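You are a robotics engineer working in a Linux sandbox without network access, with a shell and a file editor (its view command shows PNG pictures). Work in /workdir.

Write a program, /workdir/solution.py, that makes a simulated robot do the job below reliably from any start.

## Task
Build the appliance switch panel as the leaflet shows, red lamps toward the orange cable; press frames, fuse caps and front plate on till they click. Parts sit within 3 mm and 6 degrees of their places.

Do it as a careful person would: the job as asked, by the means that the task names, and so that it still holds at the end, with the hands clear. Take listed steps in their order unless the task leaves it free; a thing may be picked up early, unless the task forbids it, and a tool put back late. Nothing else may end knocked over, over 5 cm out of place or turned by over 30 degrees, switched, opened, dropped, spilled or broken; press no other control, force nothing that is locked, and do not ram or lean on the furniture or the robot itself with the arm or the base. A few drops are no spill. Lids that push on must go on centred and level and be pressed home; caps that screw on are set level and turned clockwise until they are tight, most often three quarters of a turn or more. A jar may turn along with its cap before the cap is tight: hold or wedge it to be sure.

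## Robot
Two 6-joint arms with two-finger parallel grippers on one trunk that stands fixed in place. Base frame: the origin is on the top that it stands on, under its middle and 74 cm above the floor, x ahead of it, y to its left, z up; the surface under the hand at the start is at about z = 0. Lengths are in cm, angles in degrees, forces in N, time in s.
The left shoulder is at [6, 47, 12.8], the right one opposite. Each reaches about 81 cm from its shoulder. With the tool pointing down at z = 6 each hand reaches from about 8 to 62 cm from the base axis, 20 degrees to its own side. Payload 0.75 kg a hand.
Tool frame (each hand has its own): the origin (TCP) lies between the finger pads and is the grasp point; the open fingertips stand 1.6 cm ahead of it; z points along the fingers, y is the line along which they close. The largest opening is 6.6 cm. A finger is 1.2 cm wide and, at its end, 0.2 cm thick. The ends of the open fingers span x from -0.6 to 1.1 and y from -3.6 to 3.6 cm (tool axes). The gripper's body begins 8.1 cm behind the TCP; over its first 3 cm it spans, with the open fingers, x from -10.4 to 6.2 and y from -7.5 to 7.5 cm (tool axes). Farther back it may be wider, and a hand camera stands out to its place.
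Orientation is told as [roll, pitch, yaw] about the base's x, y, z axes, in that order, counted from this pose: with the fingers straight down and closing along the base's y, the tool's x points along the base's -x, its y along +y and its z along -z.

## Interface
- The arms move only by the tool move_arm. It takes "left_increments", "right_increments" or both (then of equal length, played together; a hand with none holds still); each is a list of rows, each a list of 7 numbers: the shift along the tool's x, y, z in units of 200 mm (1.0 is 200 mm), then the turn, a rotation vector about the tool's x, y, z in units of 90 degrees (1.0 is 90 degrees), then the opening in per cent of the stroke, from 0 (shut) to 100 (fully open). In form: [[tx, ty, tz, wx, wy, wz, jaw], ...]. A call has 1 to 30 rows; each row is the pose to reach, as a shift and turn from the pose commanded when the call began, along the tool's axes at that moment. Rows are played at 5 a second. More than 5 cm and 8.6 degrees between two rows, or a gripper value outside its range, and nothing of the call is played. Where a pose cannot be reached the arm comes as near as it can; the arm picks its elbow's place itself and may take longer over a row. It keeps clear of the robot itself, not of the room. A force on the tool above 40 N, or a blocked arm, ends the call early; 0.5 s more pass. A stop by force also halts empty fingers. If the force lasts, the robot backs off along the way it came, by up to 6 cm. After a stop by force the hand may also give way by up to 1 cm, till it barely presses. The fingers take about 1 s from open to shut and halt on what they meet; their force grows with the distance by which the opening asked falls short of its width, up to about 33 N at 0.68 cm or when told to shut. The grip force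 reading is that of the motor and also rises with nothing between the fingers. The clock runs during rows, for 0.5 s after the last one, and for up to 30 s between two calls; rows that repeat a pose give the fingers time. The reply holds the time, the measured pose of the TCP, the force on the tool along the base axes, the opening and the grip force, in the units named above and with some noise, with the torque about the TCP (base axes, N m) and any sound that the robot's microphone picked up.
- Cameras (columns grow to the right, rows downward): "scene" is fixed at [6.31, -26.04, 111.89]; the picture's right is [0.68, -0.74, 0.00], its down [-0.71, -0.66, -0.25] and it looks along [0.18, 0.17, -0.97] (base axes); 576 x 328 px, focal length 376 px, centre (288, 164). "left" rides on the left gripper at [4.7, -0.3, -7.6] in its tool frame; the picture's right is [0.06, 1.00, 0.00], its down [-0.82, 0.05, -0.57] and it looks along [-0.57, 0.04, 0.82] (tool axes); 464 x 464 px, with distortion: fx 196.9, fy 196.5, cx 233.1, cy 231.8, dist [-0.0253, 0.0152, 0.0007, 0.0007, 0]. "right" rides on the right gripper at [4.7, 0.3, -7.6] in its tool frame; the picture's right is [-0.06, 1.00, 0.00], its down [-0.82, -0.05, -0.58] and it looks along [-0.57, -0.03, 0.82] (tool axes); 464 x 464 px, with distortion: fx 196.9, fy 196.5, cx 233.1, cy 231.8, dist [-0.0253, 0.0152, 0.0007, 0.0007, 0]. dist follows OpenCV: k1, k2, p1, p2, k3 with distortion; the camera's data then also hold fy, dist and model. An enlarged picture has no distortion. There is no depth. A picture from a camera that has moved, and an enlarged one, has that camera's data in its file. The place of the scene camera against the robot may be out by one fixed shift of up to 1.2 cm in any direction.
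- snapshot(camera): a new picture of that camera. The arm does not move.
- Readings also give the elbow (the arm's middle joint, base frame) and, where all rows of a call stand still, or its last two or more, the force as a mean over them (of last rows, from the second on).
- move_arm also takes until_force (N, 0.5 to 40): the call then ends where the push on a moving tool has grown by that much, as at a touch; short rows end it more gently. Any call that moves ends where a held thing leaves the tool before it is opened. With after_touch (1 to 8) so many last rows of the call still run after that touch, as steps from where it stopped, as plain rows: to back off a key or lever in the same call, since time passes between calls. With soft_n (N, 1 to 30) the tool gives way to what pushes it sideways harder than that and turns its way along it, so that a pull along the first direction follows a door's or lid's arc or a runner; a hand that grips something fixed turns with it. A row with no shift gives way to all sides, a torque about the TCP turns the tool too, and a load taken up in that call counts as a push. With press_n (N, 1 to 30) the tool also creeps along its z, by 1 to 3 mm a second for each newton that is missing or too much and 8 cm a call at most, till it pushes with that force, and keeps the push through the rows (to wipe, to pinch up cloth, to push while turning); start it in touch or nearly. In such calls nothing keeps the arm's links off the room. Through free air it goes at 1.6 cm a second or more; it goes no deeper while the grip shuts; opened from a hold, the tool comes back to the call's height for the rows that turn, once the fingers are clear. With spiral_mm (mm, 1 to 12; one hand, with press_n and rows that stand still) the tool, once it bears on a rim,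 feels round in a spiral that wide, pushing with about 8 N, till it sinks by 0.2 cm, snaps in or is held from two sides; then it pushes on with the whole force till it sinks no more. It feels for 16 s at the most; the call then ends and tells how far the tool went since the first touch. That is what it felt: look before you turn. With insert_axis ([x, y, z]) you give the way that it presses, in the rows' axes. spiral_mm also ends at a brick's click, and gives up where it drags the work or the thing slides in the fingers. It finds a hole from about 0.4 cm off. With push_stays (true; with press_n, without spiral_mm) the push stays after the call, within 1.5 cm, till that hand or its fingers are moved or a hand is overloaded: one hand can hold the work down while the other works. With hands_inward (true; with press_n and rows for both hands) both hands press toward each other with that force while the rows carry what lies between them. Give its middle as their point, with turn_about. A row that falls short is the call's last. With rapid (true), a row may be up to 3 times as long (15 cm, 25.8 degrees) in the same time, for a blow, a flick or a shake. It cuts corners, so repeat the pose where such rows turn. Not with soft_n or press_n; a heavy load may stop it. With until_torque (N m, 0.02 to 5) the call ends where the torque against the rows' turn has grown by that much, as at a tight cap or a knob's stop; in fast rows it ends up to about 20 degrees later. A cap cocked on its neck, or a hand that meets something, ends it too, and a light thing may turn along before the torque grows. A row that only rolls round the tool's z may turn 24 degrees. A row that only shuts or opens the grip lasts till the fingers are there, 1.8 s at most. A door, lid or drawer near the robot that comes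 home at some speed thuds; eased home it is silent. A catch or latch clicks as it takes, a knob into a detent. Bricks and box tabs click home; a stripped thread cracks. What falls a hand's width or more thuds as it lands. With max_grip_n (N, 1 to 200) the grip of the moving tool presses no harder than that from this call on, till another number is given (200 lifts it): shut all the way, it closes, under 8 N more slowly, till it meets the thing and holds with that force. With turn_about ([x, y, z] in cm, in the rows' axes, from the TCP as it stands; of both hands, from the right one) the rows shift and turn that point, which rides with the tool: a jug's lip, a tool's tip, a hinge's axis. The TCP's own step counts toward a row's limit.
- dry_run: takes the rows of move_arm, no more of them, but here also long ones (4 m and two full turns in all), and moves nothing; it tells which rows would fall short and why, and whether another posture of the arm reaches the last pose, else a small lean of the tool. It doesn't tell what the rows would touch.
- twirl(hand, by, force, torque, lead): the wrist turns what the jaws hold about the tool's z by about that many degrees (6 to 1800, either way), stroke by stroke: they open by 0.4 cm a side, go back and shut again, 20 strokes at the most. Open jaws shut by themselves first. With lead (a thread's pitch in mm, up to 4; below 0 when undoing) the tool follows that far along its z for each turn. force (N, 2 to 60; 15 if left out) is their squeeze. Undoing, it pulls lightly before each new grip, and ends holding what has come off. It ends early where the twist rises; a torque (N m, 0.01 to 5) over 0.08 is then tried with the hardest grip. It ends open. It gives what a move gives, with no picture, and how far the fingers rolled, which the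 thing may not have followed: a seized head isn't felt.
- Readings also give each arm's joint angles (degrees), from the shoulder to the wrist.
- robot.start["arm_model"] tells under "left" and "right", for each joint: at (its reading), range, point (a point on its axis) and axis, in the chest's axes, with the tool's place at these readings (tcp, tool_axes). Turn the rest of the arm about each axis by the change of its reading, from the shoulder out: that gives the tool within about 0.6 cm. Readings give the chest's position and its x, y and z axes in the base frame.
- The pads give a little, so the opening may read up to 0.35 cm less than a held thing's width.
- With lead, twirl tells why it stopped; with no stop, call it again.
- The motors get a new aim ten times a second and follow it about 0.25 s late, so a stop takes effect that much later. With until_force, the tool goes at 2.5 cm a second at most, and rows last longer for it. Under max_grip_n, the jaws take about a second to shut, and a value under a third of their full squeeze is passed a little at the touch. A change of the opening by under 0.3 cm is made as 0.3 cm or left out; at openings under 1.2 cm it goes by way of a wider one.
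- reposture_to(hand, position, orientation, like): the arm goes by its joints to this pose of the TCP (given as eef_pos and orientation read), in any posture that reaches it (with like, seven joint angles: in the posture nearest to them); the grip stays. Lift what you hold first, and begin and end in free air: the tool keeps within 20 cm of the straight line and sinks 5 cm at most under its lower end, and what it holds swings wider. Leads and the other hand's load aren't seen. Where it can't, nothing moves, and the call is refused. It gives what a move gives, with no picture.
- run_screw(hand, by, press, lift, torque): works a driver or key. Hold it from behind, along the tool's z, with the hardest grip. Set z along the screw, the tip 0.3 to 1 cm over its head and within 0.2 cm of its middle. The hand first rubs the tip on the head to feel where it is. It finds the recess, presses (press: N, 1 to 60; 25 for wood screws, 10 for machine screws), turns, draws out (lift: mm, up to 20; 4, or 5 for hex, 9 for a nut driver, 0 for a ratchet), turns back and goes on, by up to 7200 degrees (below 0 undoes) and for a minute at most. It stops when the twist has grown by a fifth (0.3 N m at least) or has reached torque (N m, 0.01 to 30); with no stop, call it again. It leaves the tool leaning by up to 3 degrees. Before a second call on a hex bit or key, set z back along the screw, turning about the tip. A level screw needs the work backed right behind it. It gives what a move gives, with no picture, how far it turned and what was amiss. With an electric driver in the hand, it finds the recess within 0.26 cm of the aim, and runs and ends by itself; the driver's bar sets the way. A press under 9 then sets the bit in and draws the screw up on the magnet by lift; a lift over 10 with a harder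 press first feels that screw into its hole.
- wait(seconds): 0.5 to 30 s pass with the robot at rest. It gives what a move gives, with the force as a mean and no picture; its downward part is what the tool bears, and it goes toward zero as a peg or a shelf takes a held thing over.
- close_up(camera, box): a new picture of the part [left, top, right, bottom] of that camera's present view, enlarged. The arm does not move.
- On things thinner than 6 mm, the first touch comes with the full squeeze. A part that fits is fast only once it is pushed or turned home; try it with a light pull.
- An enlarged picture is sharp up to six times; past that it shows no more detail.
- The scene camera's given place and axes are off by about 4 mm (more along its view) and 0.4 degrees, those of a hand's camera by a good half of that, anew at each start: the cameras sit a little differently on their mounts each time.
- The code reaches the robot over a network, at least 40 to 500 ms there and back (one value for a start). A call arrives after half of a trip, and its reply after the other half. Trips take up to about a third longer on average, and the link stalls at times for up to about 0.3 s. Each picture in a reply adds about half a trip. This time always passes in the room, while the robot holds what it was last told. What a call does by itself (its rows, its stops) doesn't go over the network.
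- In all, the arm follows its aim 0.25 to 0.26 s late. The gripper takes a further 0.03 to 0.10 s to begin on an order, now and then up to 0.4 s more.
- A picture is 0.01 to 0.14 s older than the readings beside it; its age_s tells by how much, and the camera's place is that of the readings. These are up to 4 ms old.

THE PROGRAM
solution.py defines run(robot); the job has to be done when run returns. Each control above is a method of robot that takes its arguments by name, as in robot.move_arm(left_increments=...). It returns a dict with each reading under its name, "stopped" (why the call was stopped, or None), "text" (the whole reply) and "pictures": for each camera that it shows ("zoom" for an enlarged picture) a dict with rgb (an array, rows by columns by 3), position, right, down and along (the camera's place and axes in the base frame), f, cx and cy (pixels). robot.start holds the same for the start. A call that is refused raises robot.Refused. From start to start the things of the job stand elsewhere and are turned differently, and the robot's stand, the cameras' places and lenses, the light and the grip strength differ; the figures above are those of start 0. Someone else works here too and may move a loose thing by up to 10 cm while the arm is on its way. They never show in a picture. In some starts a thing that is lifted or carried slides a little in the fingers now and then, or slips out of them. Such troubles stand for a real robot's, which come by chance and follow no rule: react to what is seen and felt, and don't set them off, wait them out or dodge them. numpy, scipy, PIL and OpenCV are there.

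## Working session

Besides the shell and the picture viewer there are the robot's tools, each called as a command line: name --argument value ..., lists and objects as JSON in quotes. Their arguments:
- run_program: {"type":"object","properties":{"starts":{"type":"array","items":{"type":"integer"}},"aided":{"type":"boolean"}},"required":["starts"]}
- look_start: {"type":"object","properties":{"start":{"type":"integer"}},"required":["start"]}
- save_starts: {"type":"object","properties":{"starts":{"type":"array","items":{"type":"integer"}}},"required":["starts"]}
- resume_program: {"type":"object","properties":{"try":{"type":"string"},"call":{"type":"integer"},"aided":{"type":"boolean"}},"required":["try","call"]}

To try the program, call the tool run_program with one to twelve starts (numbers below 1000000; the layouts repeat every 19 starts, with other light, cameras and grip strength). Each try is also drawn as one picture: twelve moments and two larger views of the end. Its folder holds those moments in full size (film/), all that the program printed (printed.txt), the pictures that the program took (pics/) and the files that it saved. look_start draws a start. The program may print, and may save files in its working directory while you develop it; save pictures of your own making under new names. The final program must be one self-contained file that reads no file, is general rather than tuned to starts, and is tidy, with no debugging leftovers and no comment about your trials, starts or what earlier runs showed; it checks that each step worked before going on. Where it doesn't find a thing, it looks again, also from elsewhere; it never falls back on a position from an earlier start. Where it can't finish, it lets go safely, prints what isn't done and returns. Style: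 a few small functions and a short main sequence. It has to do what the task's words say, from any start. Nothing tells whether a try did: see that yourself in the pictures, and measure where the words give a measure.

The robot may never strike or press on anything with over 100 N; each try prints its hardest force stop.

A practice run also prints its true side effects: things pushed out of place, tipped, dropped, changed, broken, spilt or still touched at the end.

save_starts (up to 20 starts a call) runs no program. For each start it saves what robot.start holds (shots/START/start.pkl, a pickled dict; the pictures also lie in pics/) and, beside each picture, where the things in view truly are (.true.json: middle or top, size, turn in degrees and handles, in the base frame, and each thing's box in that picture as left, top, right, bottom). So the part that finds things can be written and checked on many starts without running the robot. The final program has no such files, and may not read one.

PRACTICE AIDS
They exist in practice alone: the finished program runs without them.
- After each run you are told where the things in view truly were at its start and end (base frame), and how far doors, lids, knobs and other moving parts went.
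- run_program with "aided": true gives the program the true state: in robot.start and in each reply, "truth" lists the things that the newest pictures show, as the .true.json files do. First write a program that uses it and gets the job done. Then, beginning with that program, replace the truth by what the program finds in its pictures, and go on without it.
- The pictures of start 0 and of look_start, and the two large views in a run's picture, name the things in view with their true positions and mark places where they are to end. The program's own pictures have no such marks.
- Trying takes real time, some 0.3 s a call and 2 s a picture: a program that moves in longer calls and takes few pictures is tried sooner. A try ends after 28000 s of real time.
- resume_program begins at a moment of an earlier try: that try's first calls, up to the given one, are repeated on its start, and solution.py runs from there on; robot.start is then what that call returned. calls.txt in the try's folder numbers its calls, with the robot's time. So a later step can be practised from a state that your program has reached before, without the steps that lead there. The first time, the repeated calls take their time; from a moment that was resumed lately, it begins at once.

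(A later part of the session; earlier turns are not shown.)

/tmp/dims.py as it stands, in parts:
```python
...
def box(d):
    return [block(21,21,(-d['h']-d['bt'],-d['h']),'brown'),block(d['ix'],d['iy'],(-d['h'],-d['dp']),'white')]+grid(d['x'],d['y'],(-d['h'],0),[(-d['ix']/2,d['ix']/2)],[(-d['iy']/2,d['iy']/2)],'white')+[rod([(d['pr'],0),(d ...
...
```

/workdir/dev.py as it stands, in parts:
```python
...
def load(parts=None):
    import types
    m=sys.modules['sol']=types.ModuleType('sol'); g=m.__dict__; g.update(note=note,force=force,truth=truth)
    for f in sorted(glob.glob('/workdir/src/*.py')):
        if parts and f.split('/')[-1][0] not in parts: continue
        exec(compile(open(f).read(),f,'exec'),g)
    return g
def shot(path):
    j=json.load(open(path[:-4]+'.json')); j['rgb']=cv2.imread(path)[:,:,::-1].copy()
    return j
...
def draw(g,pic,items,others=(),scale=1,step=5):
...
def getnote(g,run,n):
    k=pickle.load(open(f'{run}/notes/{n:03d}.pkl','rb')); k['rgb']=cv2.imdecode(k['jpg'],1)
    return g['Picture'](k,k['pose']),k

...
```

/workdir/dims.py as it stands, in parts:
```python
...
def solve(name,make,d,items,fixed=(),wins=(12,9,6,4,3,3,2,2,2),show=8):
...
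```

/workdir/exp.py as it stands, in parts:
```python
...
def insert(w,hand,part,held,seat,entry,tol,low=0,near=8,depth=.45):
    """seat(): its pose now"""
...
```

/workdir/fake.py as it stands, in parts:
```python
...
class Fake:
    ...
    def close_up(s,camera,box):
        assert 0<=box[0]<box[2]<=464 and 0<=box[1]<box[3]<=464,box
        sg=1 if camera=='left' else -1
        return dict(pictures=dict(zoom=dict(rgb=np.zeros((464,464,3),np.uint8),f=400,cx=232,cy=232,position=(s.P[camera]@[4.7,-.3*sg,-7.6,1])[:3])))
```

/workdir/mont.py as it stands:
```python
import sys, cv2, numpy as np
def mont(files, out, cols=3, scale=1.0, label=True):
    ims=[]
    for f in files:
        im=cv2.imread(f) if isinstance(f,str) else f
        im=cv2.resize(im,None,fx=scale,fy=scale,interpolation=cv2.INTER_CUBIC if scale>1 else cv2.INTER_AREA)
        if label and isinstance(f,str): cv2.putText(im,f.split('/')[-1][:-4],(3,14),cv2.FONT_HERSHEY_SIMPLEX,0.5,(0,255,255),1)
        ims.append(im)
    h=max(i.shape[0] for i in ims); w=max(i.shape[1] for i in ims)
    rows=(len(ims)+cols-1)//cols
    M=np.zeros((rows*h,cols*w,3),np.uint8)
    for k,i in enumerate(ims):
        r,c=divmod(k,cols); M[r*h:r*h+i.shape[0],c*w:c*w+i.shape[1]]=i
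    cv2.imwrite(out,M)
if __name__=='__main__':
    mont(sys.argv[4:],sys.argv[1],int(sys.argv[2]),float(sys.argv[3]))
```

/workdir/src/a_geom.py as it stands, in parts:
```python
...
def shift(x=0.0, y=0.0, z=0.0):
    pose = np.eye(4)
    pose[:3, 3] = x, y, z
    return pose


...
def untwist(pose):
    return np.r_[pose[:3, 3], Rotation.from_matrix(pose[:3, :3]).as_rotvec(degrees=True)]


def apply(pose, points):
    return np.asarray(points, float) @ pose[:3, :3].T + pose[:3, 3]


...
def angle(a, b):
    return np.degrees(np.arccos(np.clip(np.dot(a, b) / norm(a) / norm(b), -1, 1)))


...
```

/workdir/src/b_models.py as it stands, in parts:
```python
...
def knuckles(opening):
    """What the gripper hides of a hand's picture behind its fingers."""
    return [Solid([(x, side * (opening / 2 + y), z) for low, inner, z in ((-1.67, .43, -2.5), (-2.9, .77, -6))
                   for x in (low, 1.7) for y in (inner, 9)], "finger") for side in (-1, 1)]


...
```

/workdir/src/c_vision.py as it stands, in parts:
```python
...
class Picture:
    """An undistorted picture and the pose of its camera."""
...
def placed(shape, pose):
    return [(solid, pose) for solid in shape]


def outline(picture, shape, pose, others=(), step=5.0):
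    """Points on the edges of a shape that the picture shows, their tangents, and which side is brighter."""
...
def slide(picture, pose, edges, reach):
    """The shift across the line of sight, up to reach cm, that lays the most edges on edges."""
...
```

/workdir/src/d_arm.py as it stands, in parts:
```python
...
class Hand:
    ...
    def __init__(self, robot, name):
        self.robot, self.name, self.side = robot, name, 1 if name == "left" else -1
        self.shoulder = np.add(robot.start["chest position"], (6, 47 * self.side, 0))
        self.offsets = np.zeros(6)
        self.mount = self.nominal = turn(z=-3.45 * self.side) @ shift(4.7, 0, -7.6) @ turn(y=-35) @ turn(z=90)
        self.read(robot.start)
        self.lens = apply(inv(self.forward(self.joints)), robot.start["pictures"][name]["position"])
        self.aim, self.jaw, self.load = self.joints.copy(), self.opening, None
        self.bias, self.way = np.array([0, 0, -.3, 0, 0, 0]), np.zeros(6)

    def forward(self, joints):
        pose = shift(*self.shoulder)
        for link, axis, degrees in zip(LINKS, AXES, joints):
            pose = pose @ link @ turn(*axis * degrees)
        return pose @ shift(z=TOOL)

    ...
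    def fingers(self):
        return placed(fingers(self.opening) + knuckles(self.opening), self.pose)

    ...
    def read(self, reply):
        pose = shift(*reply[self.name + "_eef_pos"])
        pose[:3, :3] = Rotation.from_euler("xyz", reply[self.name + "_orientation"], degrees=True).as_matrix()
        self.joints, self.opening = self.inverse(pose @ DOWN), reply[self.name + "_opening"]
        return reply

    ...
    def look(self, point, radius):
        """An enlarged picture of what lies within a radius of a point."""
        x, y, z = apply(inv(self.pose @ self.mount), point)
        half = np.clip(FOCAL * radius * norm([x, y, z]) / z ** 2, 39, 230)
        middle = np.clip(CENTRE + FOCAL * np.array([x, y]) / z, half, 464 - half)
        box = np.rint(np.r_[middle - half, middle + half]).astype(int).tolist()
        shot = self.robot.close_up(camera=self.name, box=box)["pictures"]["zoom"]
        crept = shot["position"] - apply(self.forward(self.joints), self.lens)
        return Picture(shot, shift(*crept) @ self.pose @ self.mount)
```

View /workdir/pics/m.png

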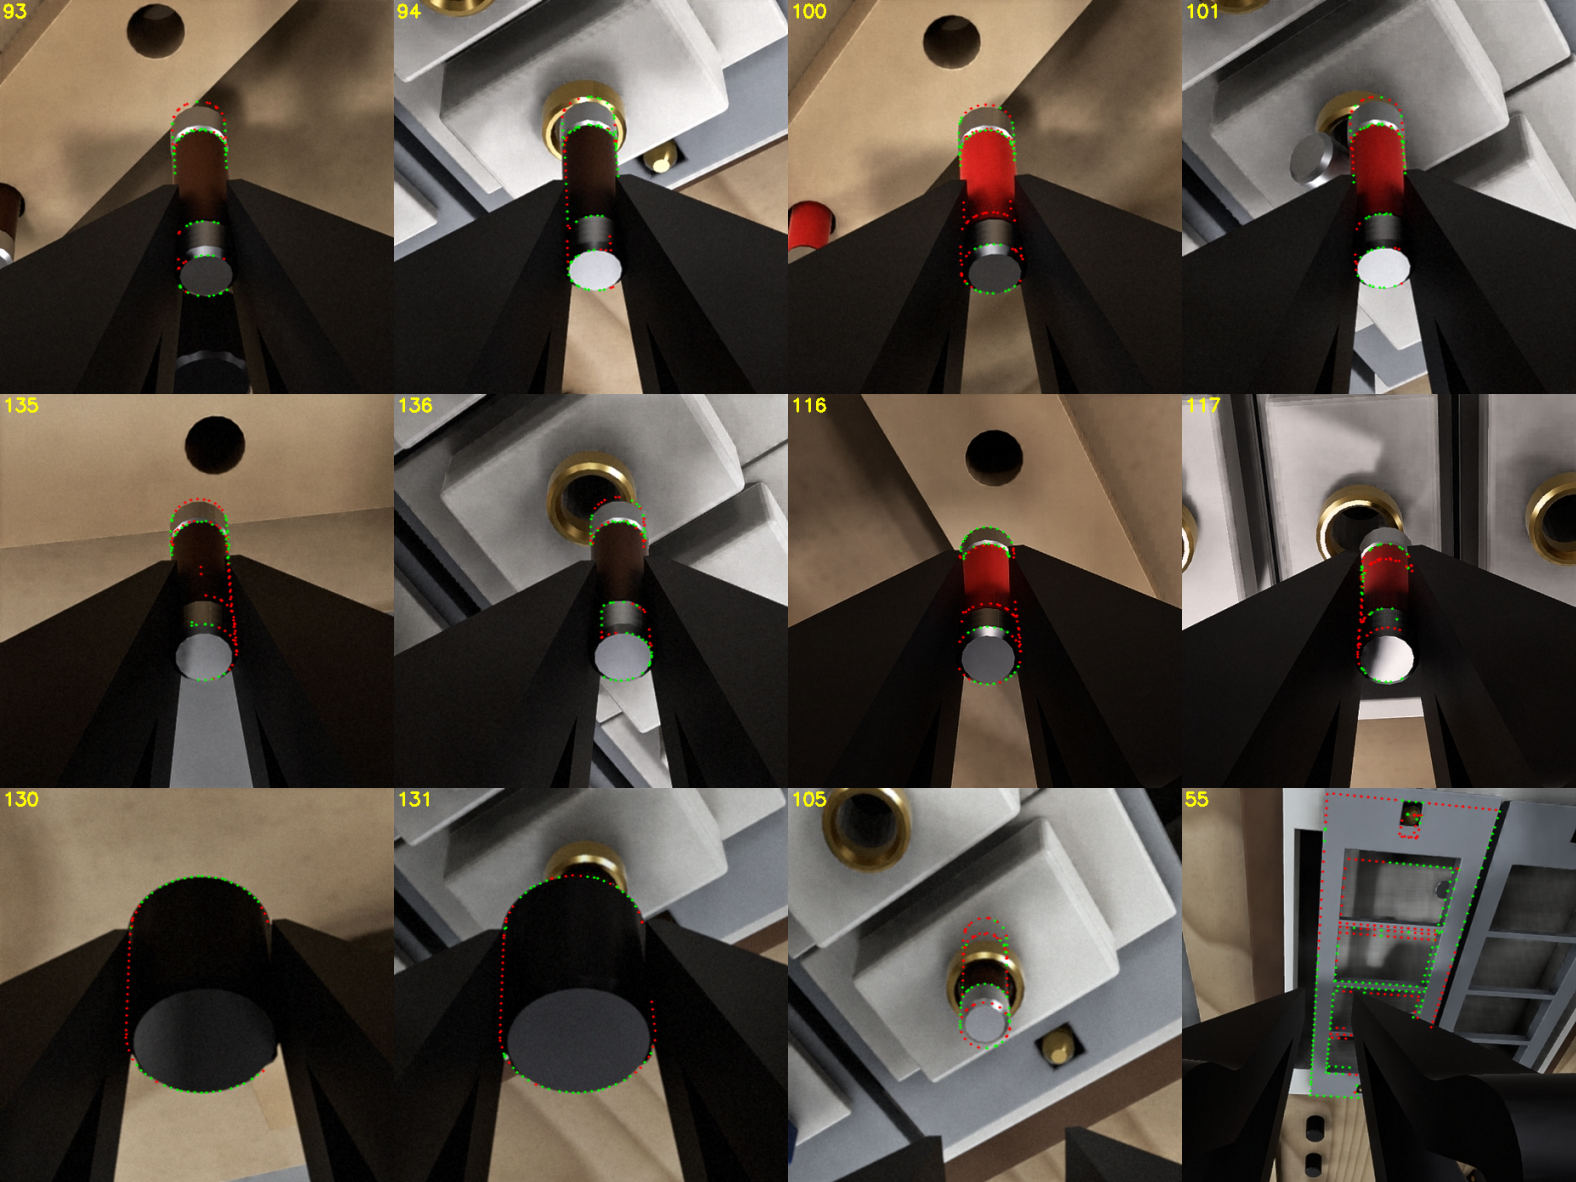

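```bash
cd /workdir && cat runs/025_start1/pics/$(ls runs/025_start1/pics | grep json | sed -n 40p); python3 - <<'E'
from dev import *
g=load(); globals().update({k:v for k,v in g.items() if k[0]!='_'})
for run,ns in(('025_start1',range(100,134)),('025_start16',range(126,138))):
  for n in ns:
    p,k=getnote(g,'runs/'+run,n); print(n,k['text'][:12],(inv(k['fingers'][1])@p.pose)[:3,3], end=' | ')
    if n%3==0: print()
E
```

```text
{"position": [39.54, -39.12, 39.37], "right": [0.0493, 0.9984, 0.0289], "down": [0.8657, -0.0572, 0.4973], "along": [0.4981, 0.0005, -0.8671], "f": 1155.7, "cx": -151.7, "cy": 1376.1, "age_s": 0.034}100 recognise ra [ 4.86  0.06 -7.91] | 101 recognise ra [ 4.87  0.08 -7.89] | 102 held 0.45 [- [ 4.83  0.1  -7.94] | 
103 held 0.52 [  [ 5.03  0.15 -7.94] | 104 panel [np.fl [ 5.03  0.15 -7.94] | 105 seated fuse  [ 5.01  0.16 -7.96] | 
106 recognise ra [ 4.85  0.1  -7.89] | 107 recognise ra [ 4.92  0.31 -7.91] | 108 recognise ra [ 4.91  0.31 -7.91] | 
109 held 0.43 [- [ 4.9   0.29 -7.92] | 110 held 0.46 [  [ 5.04  0.18 -7.93] | 111 panel [np.fl [ 5.04  0.18 -7.92] | 
112 seated fuse  [ 5.01  0.16 -7.94] | 113 recognise ra [ 4.9   0.31 -7.88] | 114 recognise ra [ 4.86  0.29 -7.88] | 
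115 held 0.49 [- [ 4.87  0.28 -7.91] | 116 held 0.47 [  [ 5.03  0.14 -7.9 ] | 117 panel [np.fl [ 5.03  0.14 -7.89] | 
118 seated fuse  [ 5.03  0.17 -7.93] | 119 recognise ra [ 4.81  0.1  -7.89] | 120 recognise ra [ 4.82  0.11 -7.9 ] | 
121 held 0.48 [- [ 4.84  0.09 -7.91] | 122 held 0.31 [- [ 5.05  0.19 -7.92] | 123 panel [np.fl [ 5.05  0.19 -7.91] | 
124 seated fuse  [ 5.04  0.16 -7.92] | 125 recognise ca [ 4.82  0.06 -7.88] | 126 scan [ 27.57 [ 4.97  0.07 -7.88] | 
127 recognise ca [ 4.97  0.07 -7.89] | 128 recognise ca [ 4.9   0.27 -7.91] | 129 recognise ca [ 4.91  0.25 -7.85] | 
130 held 0.52 [- [ 4.93  0.3  -7.92] | 131 held 0.4 [ 0 [ 5.02  0.15 -7.94] | 132 panel [np.fl [ 5.02  0.15 -7.95] | 
133 seated cap 0 [ 4.98  0.16 -7.95] | 126 recognise ra [ 4.77  0.06 -7.34] | 
127 recognise ra [ 4.57 -0.05 -7.29] | 128 recognise ra [ 4.55 -0.1  -7.32] | 129 held 0.38 [- [ 4.55 -0.08 -7.34] | 
130 held 0.42 [- [ 4.55  0.09 -7.3 ] | 131 panel [np.fl [ 4.55  0.09 -7.29] | 132 seated fuse  [ 4.58  0.12 -7.31] | 
133 recognise ra [ 4.6  -0.12 -7.31] | 134 recognise ra [ 4.59 -0.07 -7.31] | 135 held 0.35 [  [ 4.59 -0.1  -7.32] | 
136 held 0.34 [- [ 4.58  0.11 -7.32] | 137 panel [np.fl [ 4.58  0.11 -7.31] | 
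```

```bash
cd /workdir && python3 - <<'E'
from dev import *
g=load(); globals().update({k:v for k,v in g.items() if k[0]!='_'})
import os
for run in('025_start1','025_start16','025_start17'):
  rows={'l':[],'r':[]}
  for n in range(len(os.listdir(f'runs/{run}/notes'))):
    k=pickle.load(open(f'runs/{run}/notes/{n:03d}.pkl','rb')); T=k['fingers'][1]; M=inv(T)@k['pose']
    rows['l' if M[0,0]>0 else 'r'].append((T,k['pose'][:3,3]-T[:3,3]))
  for h,R in rows.items():
    A=np.concatenate([np.c_[T[:3,:3],np.eye(3)] for T,_ in R]); b=np.concatenate([d for _,d in R])
    x=np.linalg.lstsq(A,b,rcond=None)[0]; res=(b-A@x).reshape(-1,3); print(run,h,len(R),x,'res rms',res.std(0)*10,'max',np.abs(res).max(0)*10,'mm')
E
```

```text
025_start1 l 52 [ 4.76 -0.34 -8.13 -0.03 -0.02 -0.11] res rms [0.17 0.17 0.24] max [0.31 0.56 0.7 ] mm
025_start1 r 94 [ 4.91  0.18 -7.92 -0.04 -0.11 -0.01] res rms [0.16 0.15 0.2 ] max [0.39 0.46 0.57] mm
025_start16 l 67 [ 4.64 -0.28 -7.31  0.02  0.04  0.03] res rms [0.22 0.12 0.2 ] max [0.56 0.25 0.79] mm
025_start16 r 106 [ 4.64  0.01 -7.32 -0.04  0.11  0.  ] res rms [0.18 0.18 0.21] max [0.45 0.53 0.72] mm
025_start17 l 46 [ 5.   -0.42 -7.92  0.02 -0.06  0.04] res rms [0.18 0.18 0.3 ] max [0.44 0.34 1.54] mm
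025_start17 r 110 [ 4.85  0.29 -7.65  0.1  -0.08 -0.03] res rms [0.13 0.17 0.2 ] max [0.39 0.48 1.17] mm
```

```bash
cd /workdir && cat dims.py && python3 - <<'E'
from dev import *
g=load(); globals().update({k:v for k,v in g.items() if k[0]!='_'})
from mont import mont
ims=[]
for run,n,box in(('025_start14',100,(140,90,330,370)),('025_start16',136,(170,50,360,360)),('025_start1',105,(130,110,330,330)),('025_start1',133,(60,60,400,400))):
    p,k=getnote(g,'runs/'+run,n); im=(255*p.rgb[box[1]:box[3],box[0]:box[2],::-1]**.6).astype(np.uint8)
    ims.append(cv2.resize(im,None,fx=700/im.shape[0],fy=700/im.shape[0],interpolation=cv2.INTER_CUBIC))
cv2.imwrite('pics/m.png',np.hstack([i[:700] for i in ims]))
E
```

```text
"""dev: fit model dimensions on pictures with known rough poses"""
import sys; sys.path.insert(0,'/workdir')
from dev import *
from mont import mont
g=load('abc'); globals().update(g)
def solve(name,make,d,items,fixed=(),wins=(12,9,6,4,3,3,2,2,2),show=8):
    pics=[i[0] for i in items]; poses=[i[1] for i in items]; oth=[i[2] if len(i)>2 else () for i in items]
    keys=[k for k in d if k not in fixed]
    for it,win in enumerate(wins):
        sh=make(d); A=[];b=[];W=[]
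        shs=[make({**d,k:d[k]+1e-3}) for k in keys]
        E0=np.concatenate([s.edges for s in sh]); Es=[np.concatenate([s.edges for s in x]) for x in shs]
        for gi,(ps,P) in enumerate(zip(pics,poses)):
            for p in ps:
                e=outline(p,sh,P,oth[gi],5)
                if len(e[0])<5: continue
                px,ac,found,w=matches(p,P,e,win)
                v=E0[:,1]-E0[:,0]; t=np.clip(((e[0][:,None]-E0[None,:,0])*v).sum(-1)/(v*v).sum(-1),0,1)
                dist=norm(E0[None,:,0]+t[...,None]*v-e[0][:,None],axis=-1); j=dist.argmin(1); t=t[np.arange(len(j)),j][:,None]
                J=np.zeros((len(px),len(keys)+6*len(poses)))
                for k,E in enumerate(Es):
                    J[:,k]=((p.project(apply(P,E[j,0]*(1-t)+E[j,1]*t))-px)*ac).sum(1)/1e-3
                for k,nd in enumerate(NUDGES):
                    J[:,len(keys)+6*gi+k]=((p.project(apply(P@nd,e[0]))-px)*ac).sum(1)/1e-3
                A.append(J);b.append(found);W.append(w)
        A=np.concatenate(A);b=np.concatenate(b);W=np.concatenate(W); x=np.zeros(A.shape[1])
        reg=np.diag([300.]*len(keys)+[1.]*(6*len(poses)))
        for sc in(.8,.5,.4,.4):
            w=W/(1+((b-A@x)/(sc*win))**2)**2
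            x=np.linalg.solve((A.T*w)@A+reg,(A.T*w)@b)
        for k,key in enumerate(keys): d[key]+=x[k]
        poses=[P@twist(x[len(keys)+6*i:len(keys)+6*i+6]) for i,P in enumerate(poses)]
    print(name,{k:round(float(v),3) for k,v in d.items()},'rms',np.sqrt((w*b*b).sum()/w.sum()).round(2))
    mont([draw(g,p,[(make(d),P)],o) for ps,P,o in list(zip(pics,poses,oth))[:show] for p in ps][:show],f'/workdir/pics/fit.png',4,0.8)
    return poses
```

View /workdir/pics/m.png

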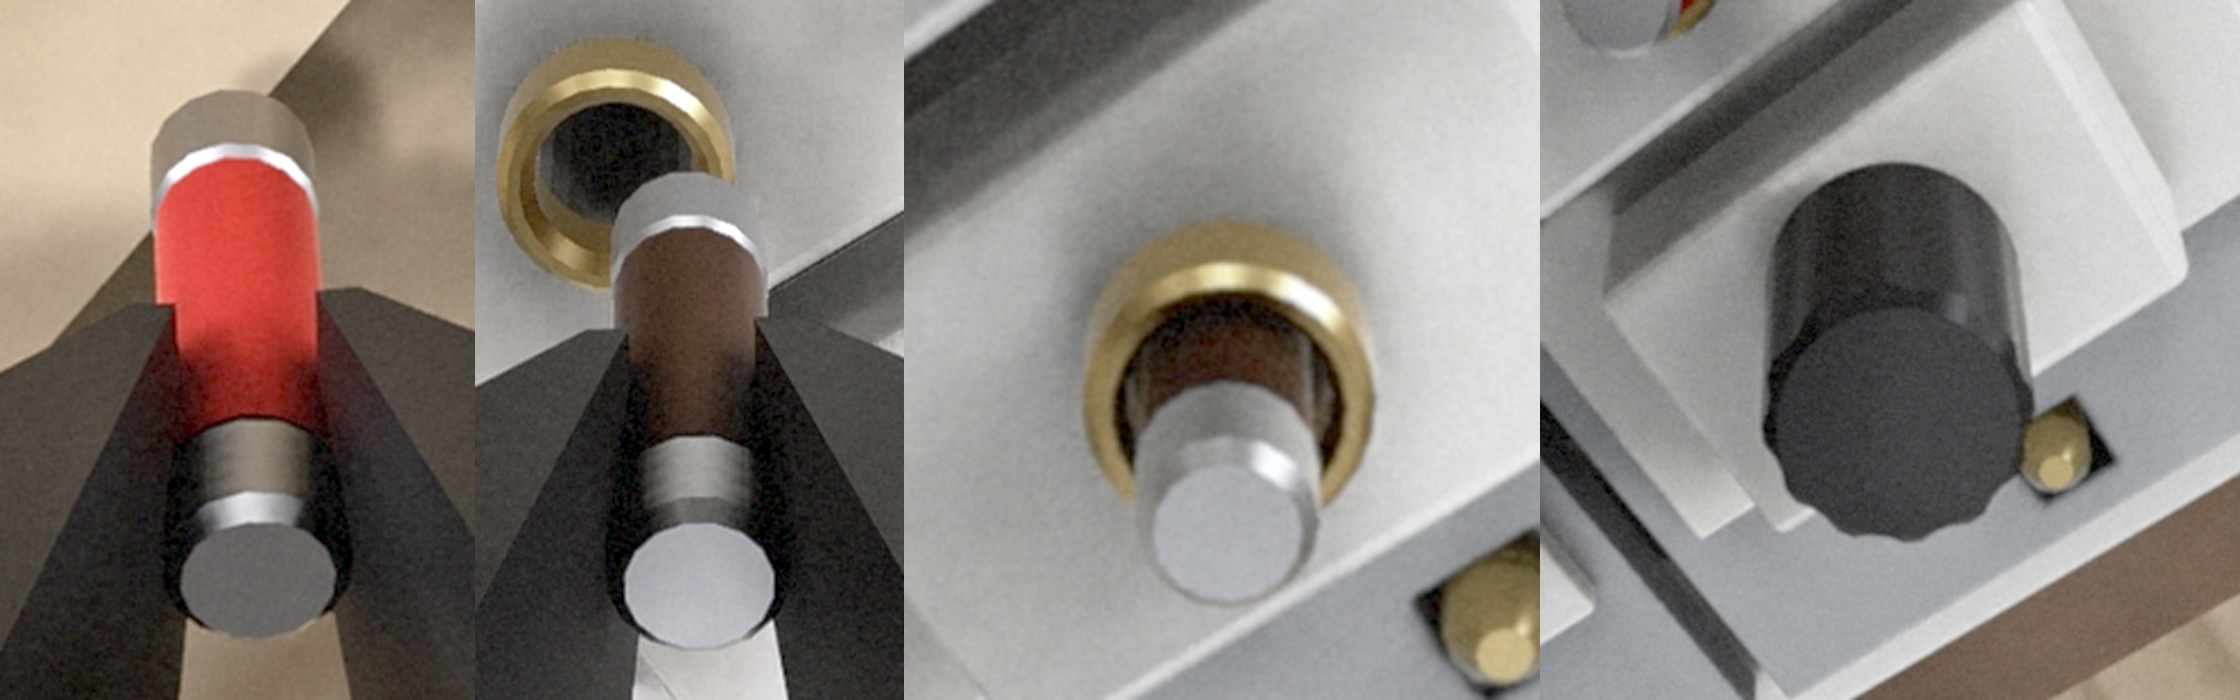

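```bash
cd /workdir && python3 - <<'E'
def sub(f,a,b,n=1):
    s=open(f).read(); assert s.count(a)>=1,(f,a); open(f,'w').write(s.replace(a,b) if n==0 else s.replace(a,b,n))
sub('src/d_arm.py','''        self.lens = apply(inv(self.forward(self.joints)), robot.start["pictures"][name]["position"])
''','')
sub('src/d_arm.py','''        shot = self.robot.close_up(camera=self.name, box=box)["pictures"]["zoom"]
        crept = shot["position"] - apply(self.forward(self.joints), self.lens)
        return Picture(shot, shift(*crept) @ self.pose @ self.mount)
''','''        return Picture(self.robot.close_up(camera=self.name, box=box)["pictures"]["zoom"], self.pose @ self.mount)
''')
E
cat > /tmp/d1.py <<'E'
import sys; sys.path.insert(0,'/workdir')
from dims import *
import os
def notes(run,pred):
    for n in range(len(os.listdir(f'runs/{run}/notes'))):
        k=pickle.load(open(f'runs/{run}/notes/{n:03d}.pkl','rb'))
        if pred(k): yield getnote(g,'runs/'+run,n)
def occ(k): return placed(fingers(k['fingers'][0])+knuckles(k['fingers'][0]),k['fingers'][1])
items=[]
for run in('025_start1','025_start14','025_start16'):
    for p,k in notes(run,lambda k:k['text'].startswith('held') and k['kind']=='fuse'): items.append(([p],k['found'],occ(k)))
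def make(d):
    L=d['L']; prof=[(d['rt'],0),(d['r'],d['c']),(d['r'],d['h'])]
    return [rod(prof,'steel',sides=16),rod([(d['rb'],d['h']),(d['rb'],L-d['h'])],'dark',sides=16),rod([(r,L-z) for r,z in prof],'steel',sides=16)]
PAINTS['steel']=(.02,.9,0,0,.1); PAINTS['dark']=(.02,.5,0,0,1)
d=dict(L=2.54,rt=.25,r=.315,c=.08,h=.55,rb=.28)
P=solve('fuse',make,d,items,fixed=('L',),wins=(9,7,6,4,3,3,2,2,2,2,2))
for (ps,_,o),Q in zip(items,P):
    # pose against the camera
    R=inv(ps[0].pose)@Q; print(R[:3,3],angle(R[:3,2],(0,0,1)),end=' | ')
E
python3 /tmp/d1.py
```

```text
fuse {'L': 2.54, 'rt': 0.288, 'r': 0.321, 'c': 0.043, 'h': 0.499, 'rb': 0.321} rms 0.33
[ 0.18 -3.28 12.38] 127.6889402732439 | [ 0.18 -3.24 12.24] 128.0975305093393 | [ 0.16 -3.04 12.23] 128.10532518450813 | [ 0.18 -3.04 12.18] 128.05097209831885 | [ 0.17 -2.97 12.16] 133.8652725181219 | [ 0.19 -3.01 12.29] 133.17350346263188 | [ 0.18 -3.05 12.2 ] 135.0482531773583 | [ 0.19 -3.09 12.35] 134.51695376829872 | [ 0.24 -3.11 11.77] 129.29328928811677 | [ 0.25 -3.16 11.95] 128.59226939280018 | [ 0.24 -3.1  11.95] 129.5257936548061 | [ 0.25 -3.11 11.98] 129.34310200417514 | [ 0.26 -2.99 12.  ] 134.9252313449499 | [ 0.28 -3.   12.02] 134.80960494788238 | [ 0.26 -2.96 11.88] 135.56675831661084 | [ 0.26 -3.   12.  ] 135.1114363258321 | [ 0.11 -3.07 11.45] 122.59003715708612 | [ 0.1  -3.07 11.45] 122.77960471565122 | [ 0.06 -2.94 11.4 ] 129.87645768502597 | [ 0.07 -2.96 11.46] 129.4802130046018 | [ 0.07 -2.74 11.42] 137.07996004751945 | [ 0.07 -2.78 11.53] 136.57283602212544 | [ 0.08 -2.82 11.45] 136.45847081010263 | [ 0.07 -2.76 11.26] 137.09148073827504 | 
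```

View /workdir/pics/fit.png

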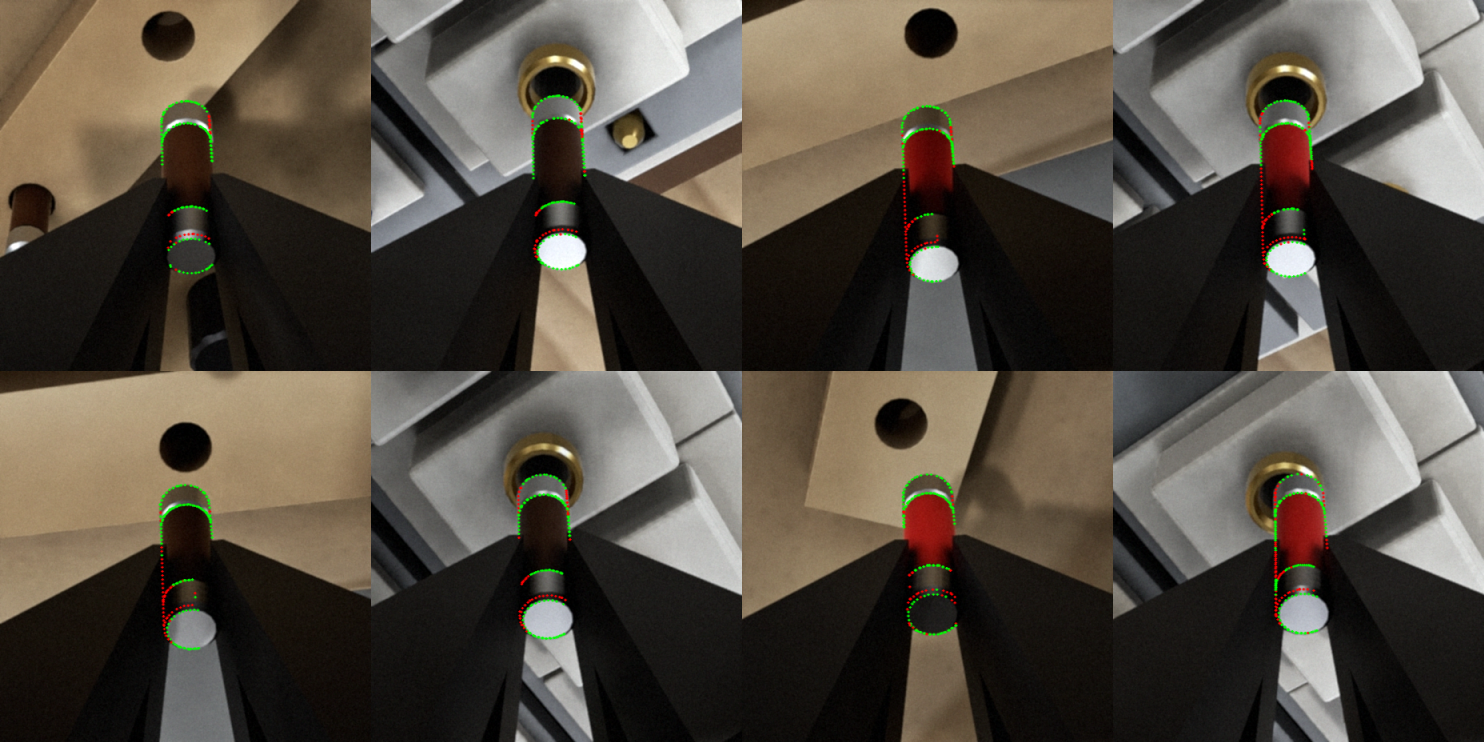

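```bash
cd /workdir && sed -i 's/def solve(name,make,d,items,fixed=(),wins=(12,9,6,4,3,3,2,2,2),show=8):/def solve(name,make,d,items,fixed=(),wins=(12,9,6,4,3,3,2,2,2),show=8,rot=1.):/; s/\[1\.\]\*(6\*len(poses))/[1.,1.,1.,rot,rot,rot]*len(poses)/' dims.py && cat > /tmp/d1.py <<'E'
import sys; sys.path.insert(0,'/workdir')
from dims import *
import os
def notes(run,pred):
    prev=''
    for n in range(len(os.listdir(f'runs/{run}/notes'))):
        k=pickle.load(open(f'runs/{run}/notes/{n:03d}.pkl','rb')); k['prev']=prev; prev=k['text']
        if pred(k): yield getnote(g,'runs/'+run,n)
def occ(k): return placed(fingers(k['fingers'][0]-.1)+knuckles(k['fingers'][0]),k['fingers'][1])
def get(kind,z):
    items=[]; T=[]
    for run in('025_start1','025_start14','025_start16','025_start17'):
        for p,k in notes(run,lambda k:k['text'].startswith('held') and k['kind']==kind and k['prev'].startswith('rec')):
            H=k['fingers'][1]; at=apply(H,TIP); up=shift(at[0],at[1],at[2]-z)
            up=slide(p,up,outline(p,KS,up,occ(k)),.4)
            items.append(([p],up,occ(k))); T.append(H)
    return items,T
def make(d):
    L=d['L']; prof=[(d['rt'],0),(d['r'],d['c']),(d['r'],d['h'])]
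    return [rod(prof,'steel',sides=16),rod([(d['rb'],d['h']),(d['rb'],L-d['h'])],'dark',sides=16),rod([(r,L-z) for r,z in prof],'steel',sides=16)]
if __name__=='__main__':
  PAINTS['steel']=(.02,.9,0,0,.1); PAINTS['dark']=(.02,.5,0,0,1)
  d=dict(L=2.5,rt=.25,r=.315,c=.08,h=.55,rb=.28); KS=make(d)
  items,T=get('fuse',1.75)
  P=solve('fuse',make,d,items,fixed=('L',),wins=(9,7,6,4,3,3,2,2,2,2,2),rot=1e5)
  for H,Q in zip(T,P): print(apply(inv(Q)@H,TIP),end=' | ')
  cv2.imwrite('pics/m1.png',cv2.imread('pics/fit.png'))
  def mk(d): return [rod([(d['r'],0),(d['r'],d['h']),(d['rt'],d['L'])],'black',sides=24)]
  PAINTS['black']=(.02,.5,0,0,1)
  d=dict(L=1.7,r=.77,h=1.6,rt=.7); KS=mk(d); items,T=get('cap',.7)
  P=solve('cap',mk,d,items,fixed=('L','h'),wins=(9,7,6,4,3,3,2,2,2,2,2),rot=1e5)
  for H,Q in zip(T,P): print(apply(inv(Q)@H,TIP),end=' | ')
  cv2.imwrite('pics/m.png',np.vstack([cv2.imread('pics/m1.png')[:371],cv2.imread('pics/fit.png')[:371]]))
E
python3 /tmp/d1.py
```

```text
fuse {'L': 2.5, 'rt': 0.255, 'r': 0.289, 'c': 0.049, 'h': 0.504, 'rb': 0.289} rms 0.4
[ 0.17 -0.25  1.36] | [-0.18  0.26  1.25] | [-0.37  0.22  1.03] | [-0.01 -0.05  1.63] | [ 0.16 -0.24  1.37] | [ 0.11 -0.18  1.34] | [ 0.08 -0.32  1.19] | [ 0.01 -0.31  1.24] | [ 0.29 -0.15  1.35] | [-0.31 -0.15  1.19] | [-0.21 -0.22  1.22] | [-0.26 -0.17  1.24] | [-0.06  0.04  1.36] | [-0.05  0.01  1.46] | [0.08 0.31 1.49] | [-0.11 -0.01  1.93] | cap {'L': 1.7, 'r': 0.809, 'h': 1.6, 'rt': 0.722} rms 0.35
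[0.18 0.17 0.72] | [-0.08  0.15  0.89] | [-0.02 -0.02  0.64] | [-0.08 -0.07  0.78] | [-0.07 -0.05  0.64] | [ 0.14 -0.29  0.99] | [0.06 0.09 0.64] | [0.1  0.09 0.62] | [ 0.   -0.25  0.55] | [-0.05  0.01  0.59] | [-0.11 -0.05  0.64] | [-0.1  -0.15  0.7 ] | [-0.11  0.03  0.96] | 
```

View /workdir/pics/m.png

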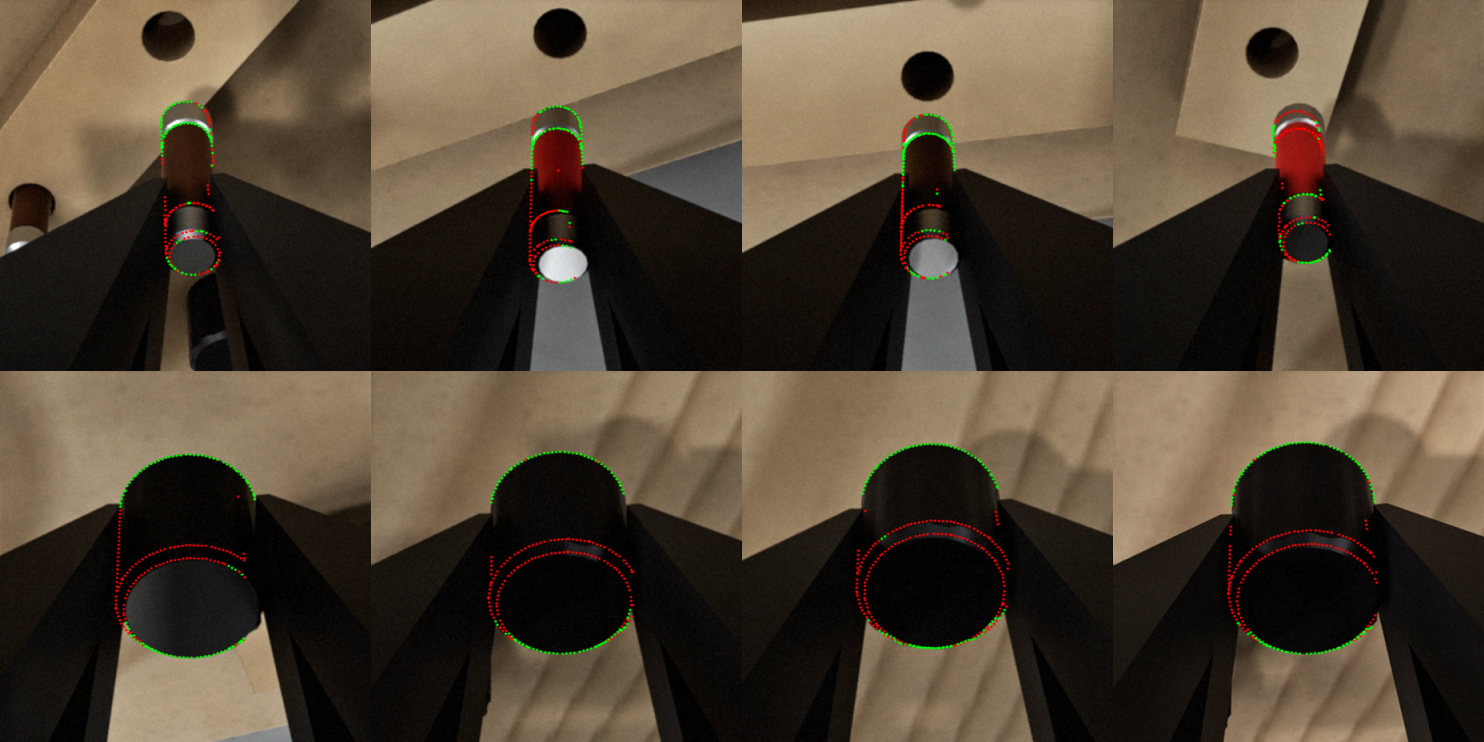

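```bash
cd /workdir && cat > slides.py <<'E'
"""dev: change of the in-hand pose between looks"""
import sys; sys.path.insert(0,'/workdir')
from dev import *
import os
g=load('a'); globals().update({k:v for k,v in g.items() if k[0]!='_'})
for run in sorted(glob.glob('runs/'+sys.argv[1])):
    prev=None; out=[]
    for n in range(len(os.listdir(f'{run}/notes'))):
        k=pickle.load(open(f'{run}/notes/{n:03d}.pkl','rb'))
        if k['text'].startswith('held'):
            M=inv(k['fingers'][1])@k['pose']; M[:3,3]=(4.7,0,-7.6); H=shift(-.27,0,-1.6)@M@inv(k['pose'])@k['found']
            if prev is not None:
                d=untwist(H@inv(prev))
                if norm(d[:3])>float(sys.argv[2]) or norm(d[3:])>2: out.append(f"  #{n} {k['kind']} {d}")
            prev=H
        elif k['text'].startswith('rec'): prev=None
    print(run); print('\n'.join(out))
E
python3 slides.py '025*' .15
```

```text
runs/025_start1
  #51 blue switch [ 0.06  0.03 -0.15 -0.29 -0.33 -0.07]
runs/025_start14
  #64 yellow switch [ 0.2   0.03 -0.36  0.03 -5.47 -0.03]
  #101 fuse [-0.38  0.02  0.72  0.36  6.29 -0.08]
  #107 fuse [-0.39  0.    0.78  0.01  6.29 -0.01]
runs/025_start16
  #123 fuse [ 0.06 -0.01 -0.14 -0.22 -0.14  0.1 ]
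  #136 fuse [-0.32 -0.02  0.68 -0.38  5.13  0.07]
runs/025_start17
  #117 fuse [-0.42 -0.01  0.7   0.11 -2.78 -0.  ]
```

```bash
cd /workdir && grep -E "#6[0-5]$" runs/025_start14/log.txt | cut -c1-150; python3 - <<'E'
from dev import *
g=load(); globals().update({k:v for k,v in g.items() if k[0]!='_'})
from mont import mont
ims=[]
for run,n in(('025_start14',62),('025_start14',63),('025_start14',64),('025_start14',69)):
    p,k=getnote(g,'runs/'+run,n); p.rgb=p.rgb**.65
    oth=placed(fingers(k['fingers'][0])+knuckles(k['fingers'][0]),k['fingers'][1])
    im=draw(g,p,[(KINDS[k['kind']].shape,k['found'])],oth,scale=2,step=14); ims.append(im[130:780])
mont(ims,'pics/m.png',2,1)
E
```

```text
seated black switch 0.65 [ 0.02  0.1   0.01  1.56  0.15 -0.12] #60
recognise yellow switch [16.4   7.85  1.9 ] 2 -169 0.80 0.77 #61
recognise yellow switch [16.38  7.82  1.88] 2 -169 0.75 0.79 #62
held 0.5 [ 0.08 -0.02  0.08  0.4   1.09  0.23] 0.6 [ 0.05 -0.01  0.15 -0.24  3.09  0.08] #63
held 0.53 [ 0.05  0.09 -0.12 -0.34 -0.89 -0.11] 0.61 [ 0.19  0.1  -0.38  0.03 -5.47 -0.03] #64
panel [np.float64(0.6), np.float64(0.59)] 1077 [-0.03  0.01  0.04  0.11  0.05  0.02] #65
```

View /workdir/pics/m.png

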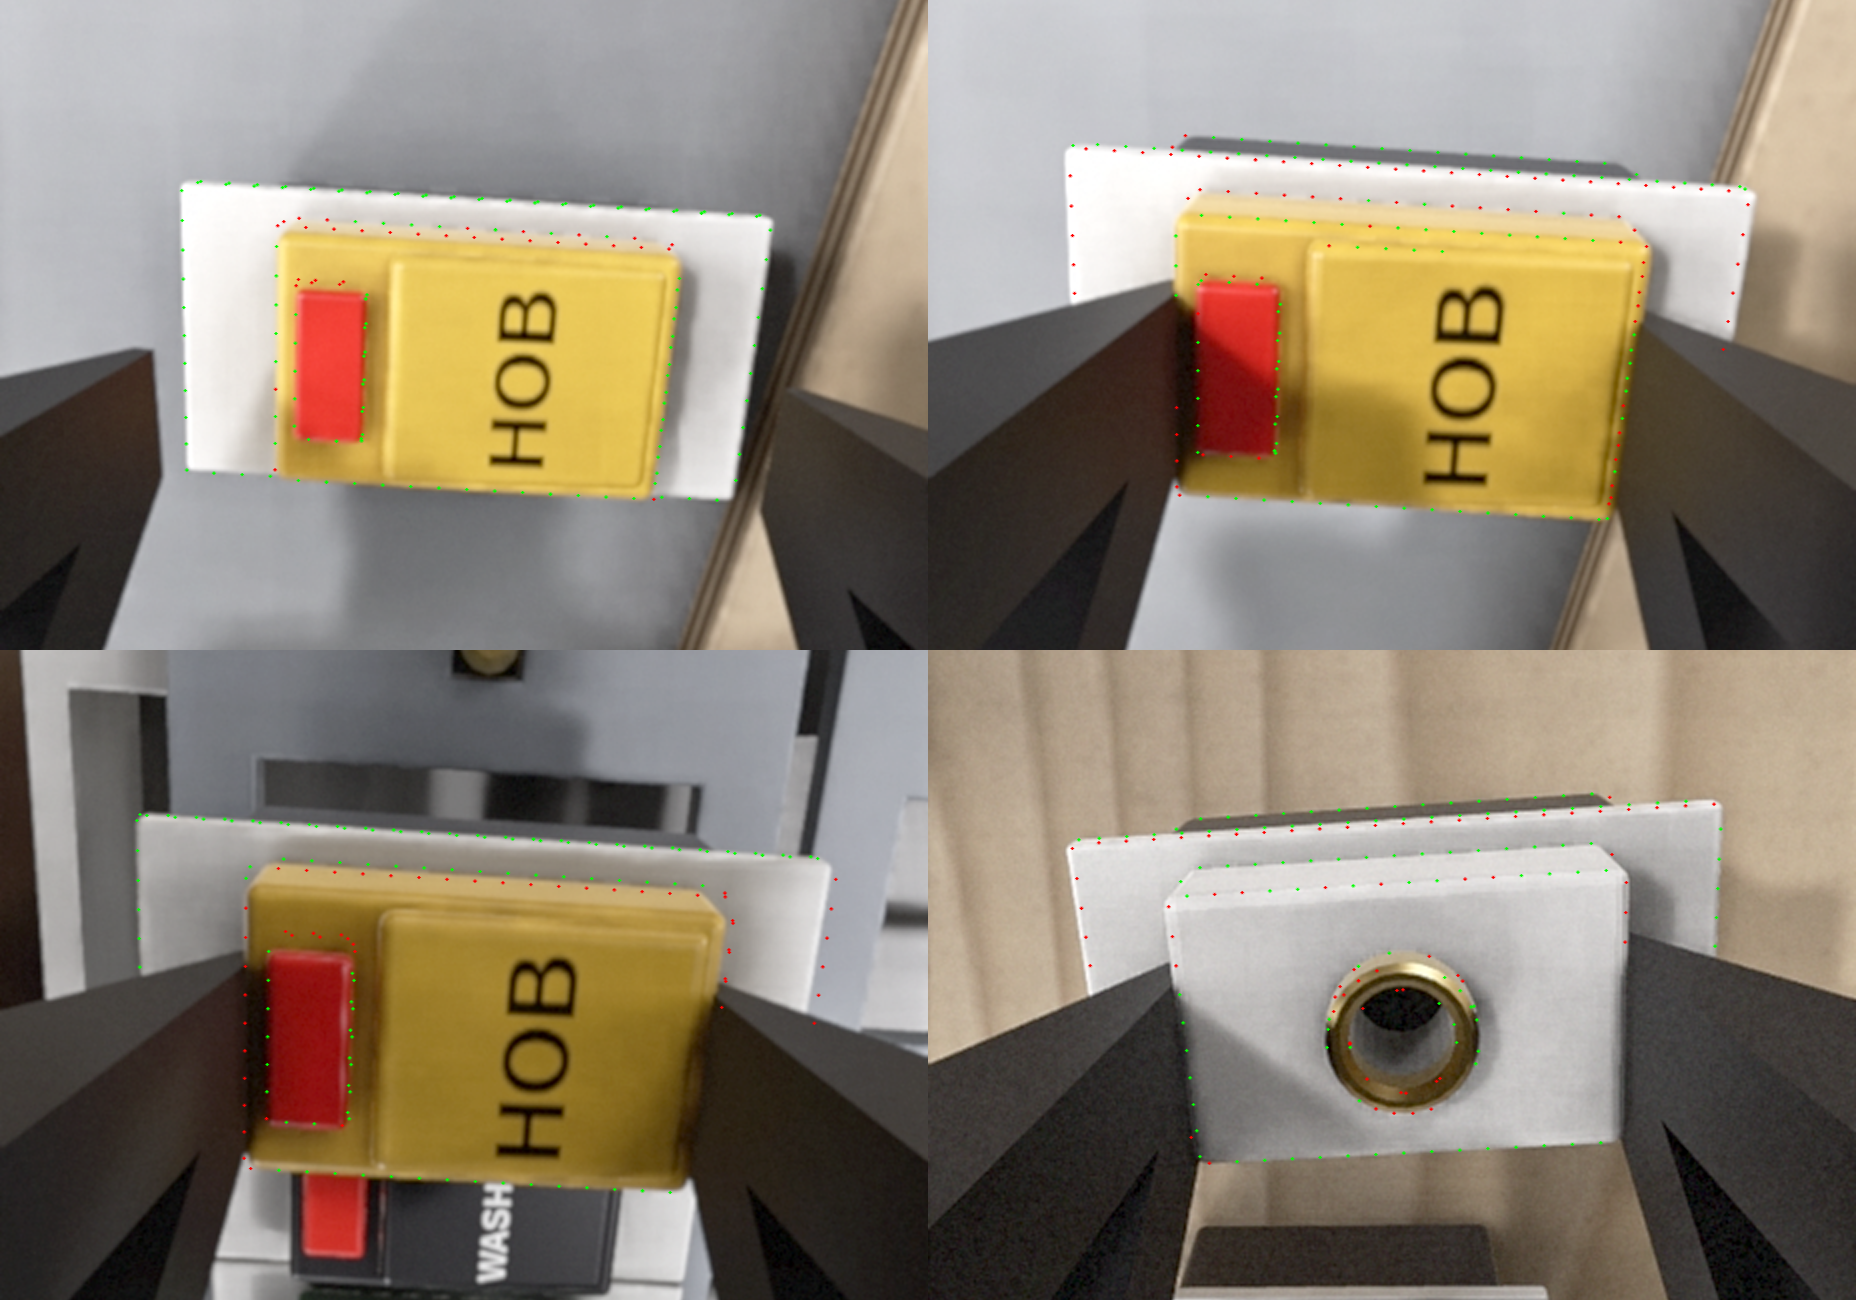

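```bash
cd /workdir && for s in 1 14 16 17; do echo == $s; awk '/saved s0 /,/saved s2 /' runs/025_start$s/log.txt | grep -E "press|down|heard|click" | sed 's/\[/ /g;s/\]/ /g' | awk '$1=="press"{printf "%s/%s ", $5,$8; next} $1=="down"{printf "down %s %s %s: ",$2,$3,$4; next} $1=="click"{print $0; next} {printf "(%s) ", $0}' | sed 's/  */ /g'; done; grep -h -i "frame" runs/025_start16/printed.txt | head -3; ls runs/025_start16/film
```

```text
== 1
down -0. -0. 0.12: 8.22/5.6 8.21/7.6 8.19/9.6 8.18/11.1 8.17/13.7 8.14/16.7 8.11/18.8 ( 101 move_arm 156.8 | heard: snap) 7.98/20.9 click True
down 0.02 -0.04 0.11: 7.9/14.9 7.89/17.2 7.88/20.1 ( 131 move_arm 200.0 | heard: snap) 7.83/25.6 click True
== 14
down 0.03 -0.01 0.14: 8.3/3.7 8.29/6.5 8.21/8.5 8.21/10.8 8.19/11.7 8.18/15.2 8.16/18.4 8.09/20.5 ( 97 move_arm 153.4 | heard: snap) 7.97/23. click True
down -0.03 -0.02 0.13: 7.89/5.2 7.9/7.7 7.87/11.6 7.82/13.3 7.81/15.2 7.79/17.3 7.76/20.7 7.68/24.6 7.43/25.5 7.23/26.1 ( 138 move_arm 207.7 | heard: snap) 6.67/25.1 click True
== 16
down 0.03 -0.05 0.13: 8.2/4.3 8.22/6.3 8.16/8.8 8.15/11.1 8.12/13.5 8.1/15.2 8.09/17.7 8.08/20.8 ( 108 move_arm 146.0 | heard: snap) 7.94/23.2 click True
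down 0.01 -0.02 0.12: 8.1/4.8 8.1/7.3 8.09/11.1 7.97/11.9 7.96/14.8 7.94/17.4 7.92/20.4 7.91/26.4 7.86/30.1 7.6/26.9 7.33/27.3 click False
== 17
down 0.06 -0.12 0.09: 8.07/12.2 8.05/12.8 8.06/15. 8.03/16.8 8.01/18.5 ( 107 move_arm 156.6 | heard: snap) 7.92/20. click True
down 0.02 -0.02 0.12: 8.28/5.2 8.28/6.5 8.28/10.1 8.28/10.6 8.12/12.2 8.1/14.3 8.09/16.4 8.08/19.9 8.08/22. 8.07/24.6 8.1/27.1 click False
00_0s.png
01_46s.png
02_84s.png
03_128s.png
04_180s.png
05_252s.png
06_351s.png
07_489s.png
08_686s.png
09_807s.png
10_944s.png
11_1051s.png
```

```bash
cd /workdir && grep -E "^(recognise|scan)" runs/025_start1/log.txt | sed -n '1,42p' | sed 's/  */ /g; s/recognise //' | cut -c1-70 | paste - - - | column -t -s$'\t' | cut -c1-220; grep -E "#12[5-8]$" runs/025_start1/log.txt | cut -c1-100;  grep -E "^(recognise|scan)" runs/025_start14/log.txt | sed -n '1,22p' | sed 's/  */ /g; s/recognise //' | cut -c1-70 | paste - - - | column -t -s$'\t' | cut -c1-220
```

```text
recognise cap [ 27.53 -19.28   2.08] 0 5 -0.01 0.00 #125
scan [ 27.57 -19.3    2.  ] #126
recognise cap [ 27.51 -14.14   2.14] 0 -9 0.77 0.77 #127
recognise cap [ 27.62 -14.36   2.33] 0 0 0.69 0.56 #128bash: column: command not found
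bash: column: command not found
```

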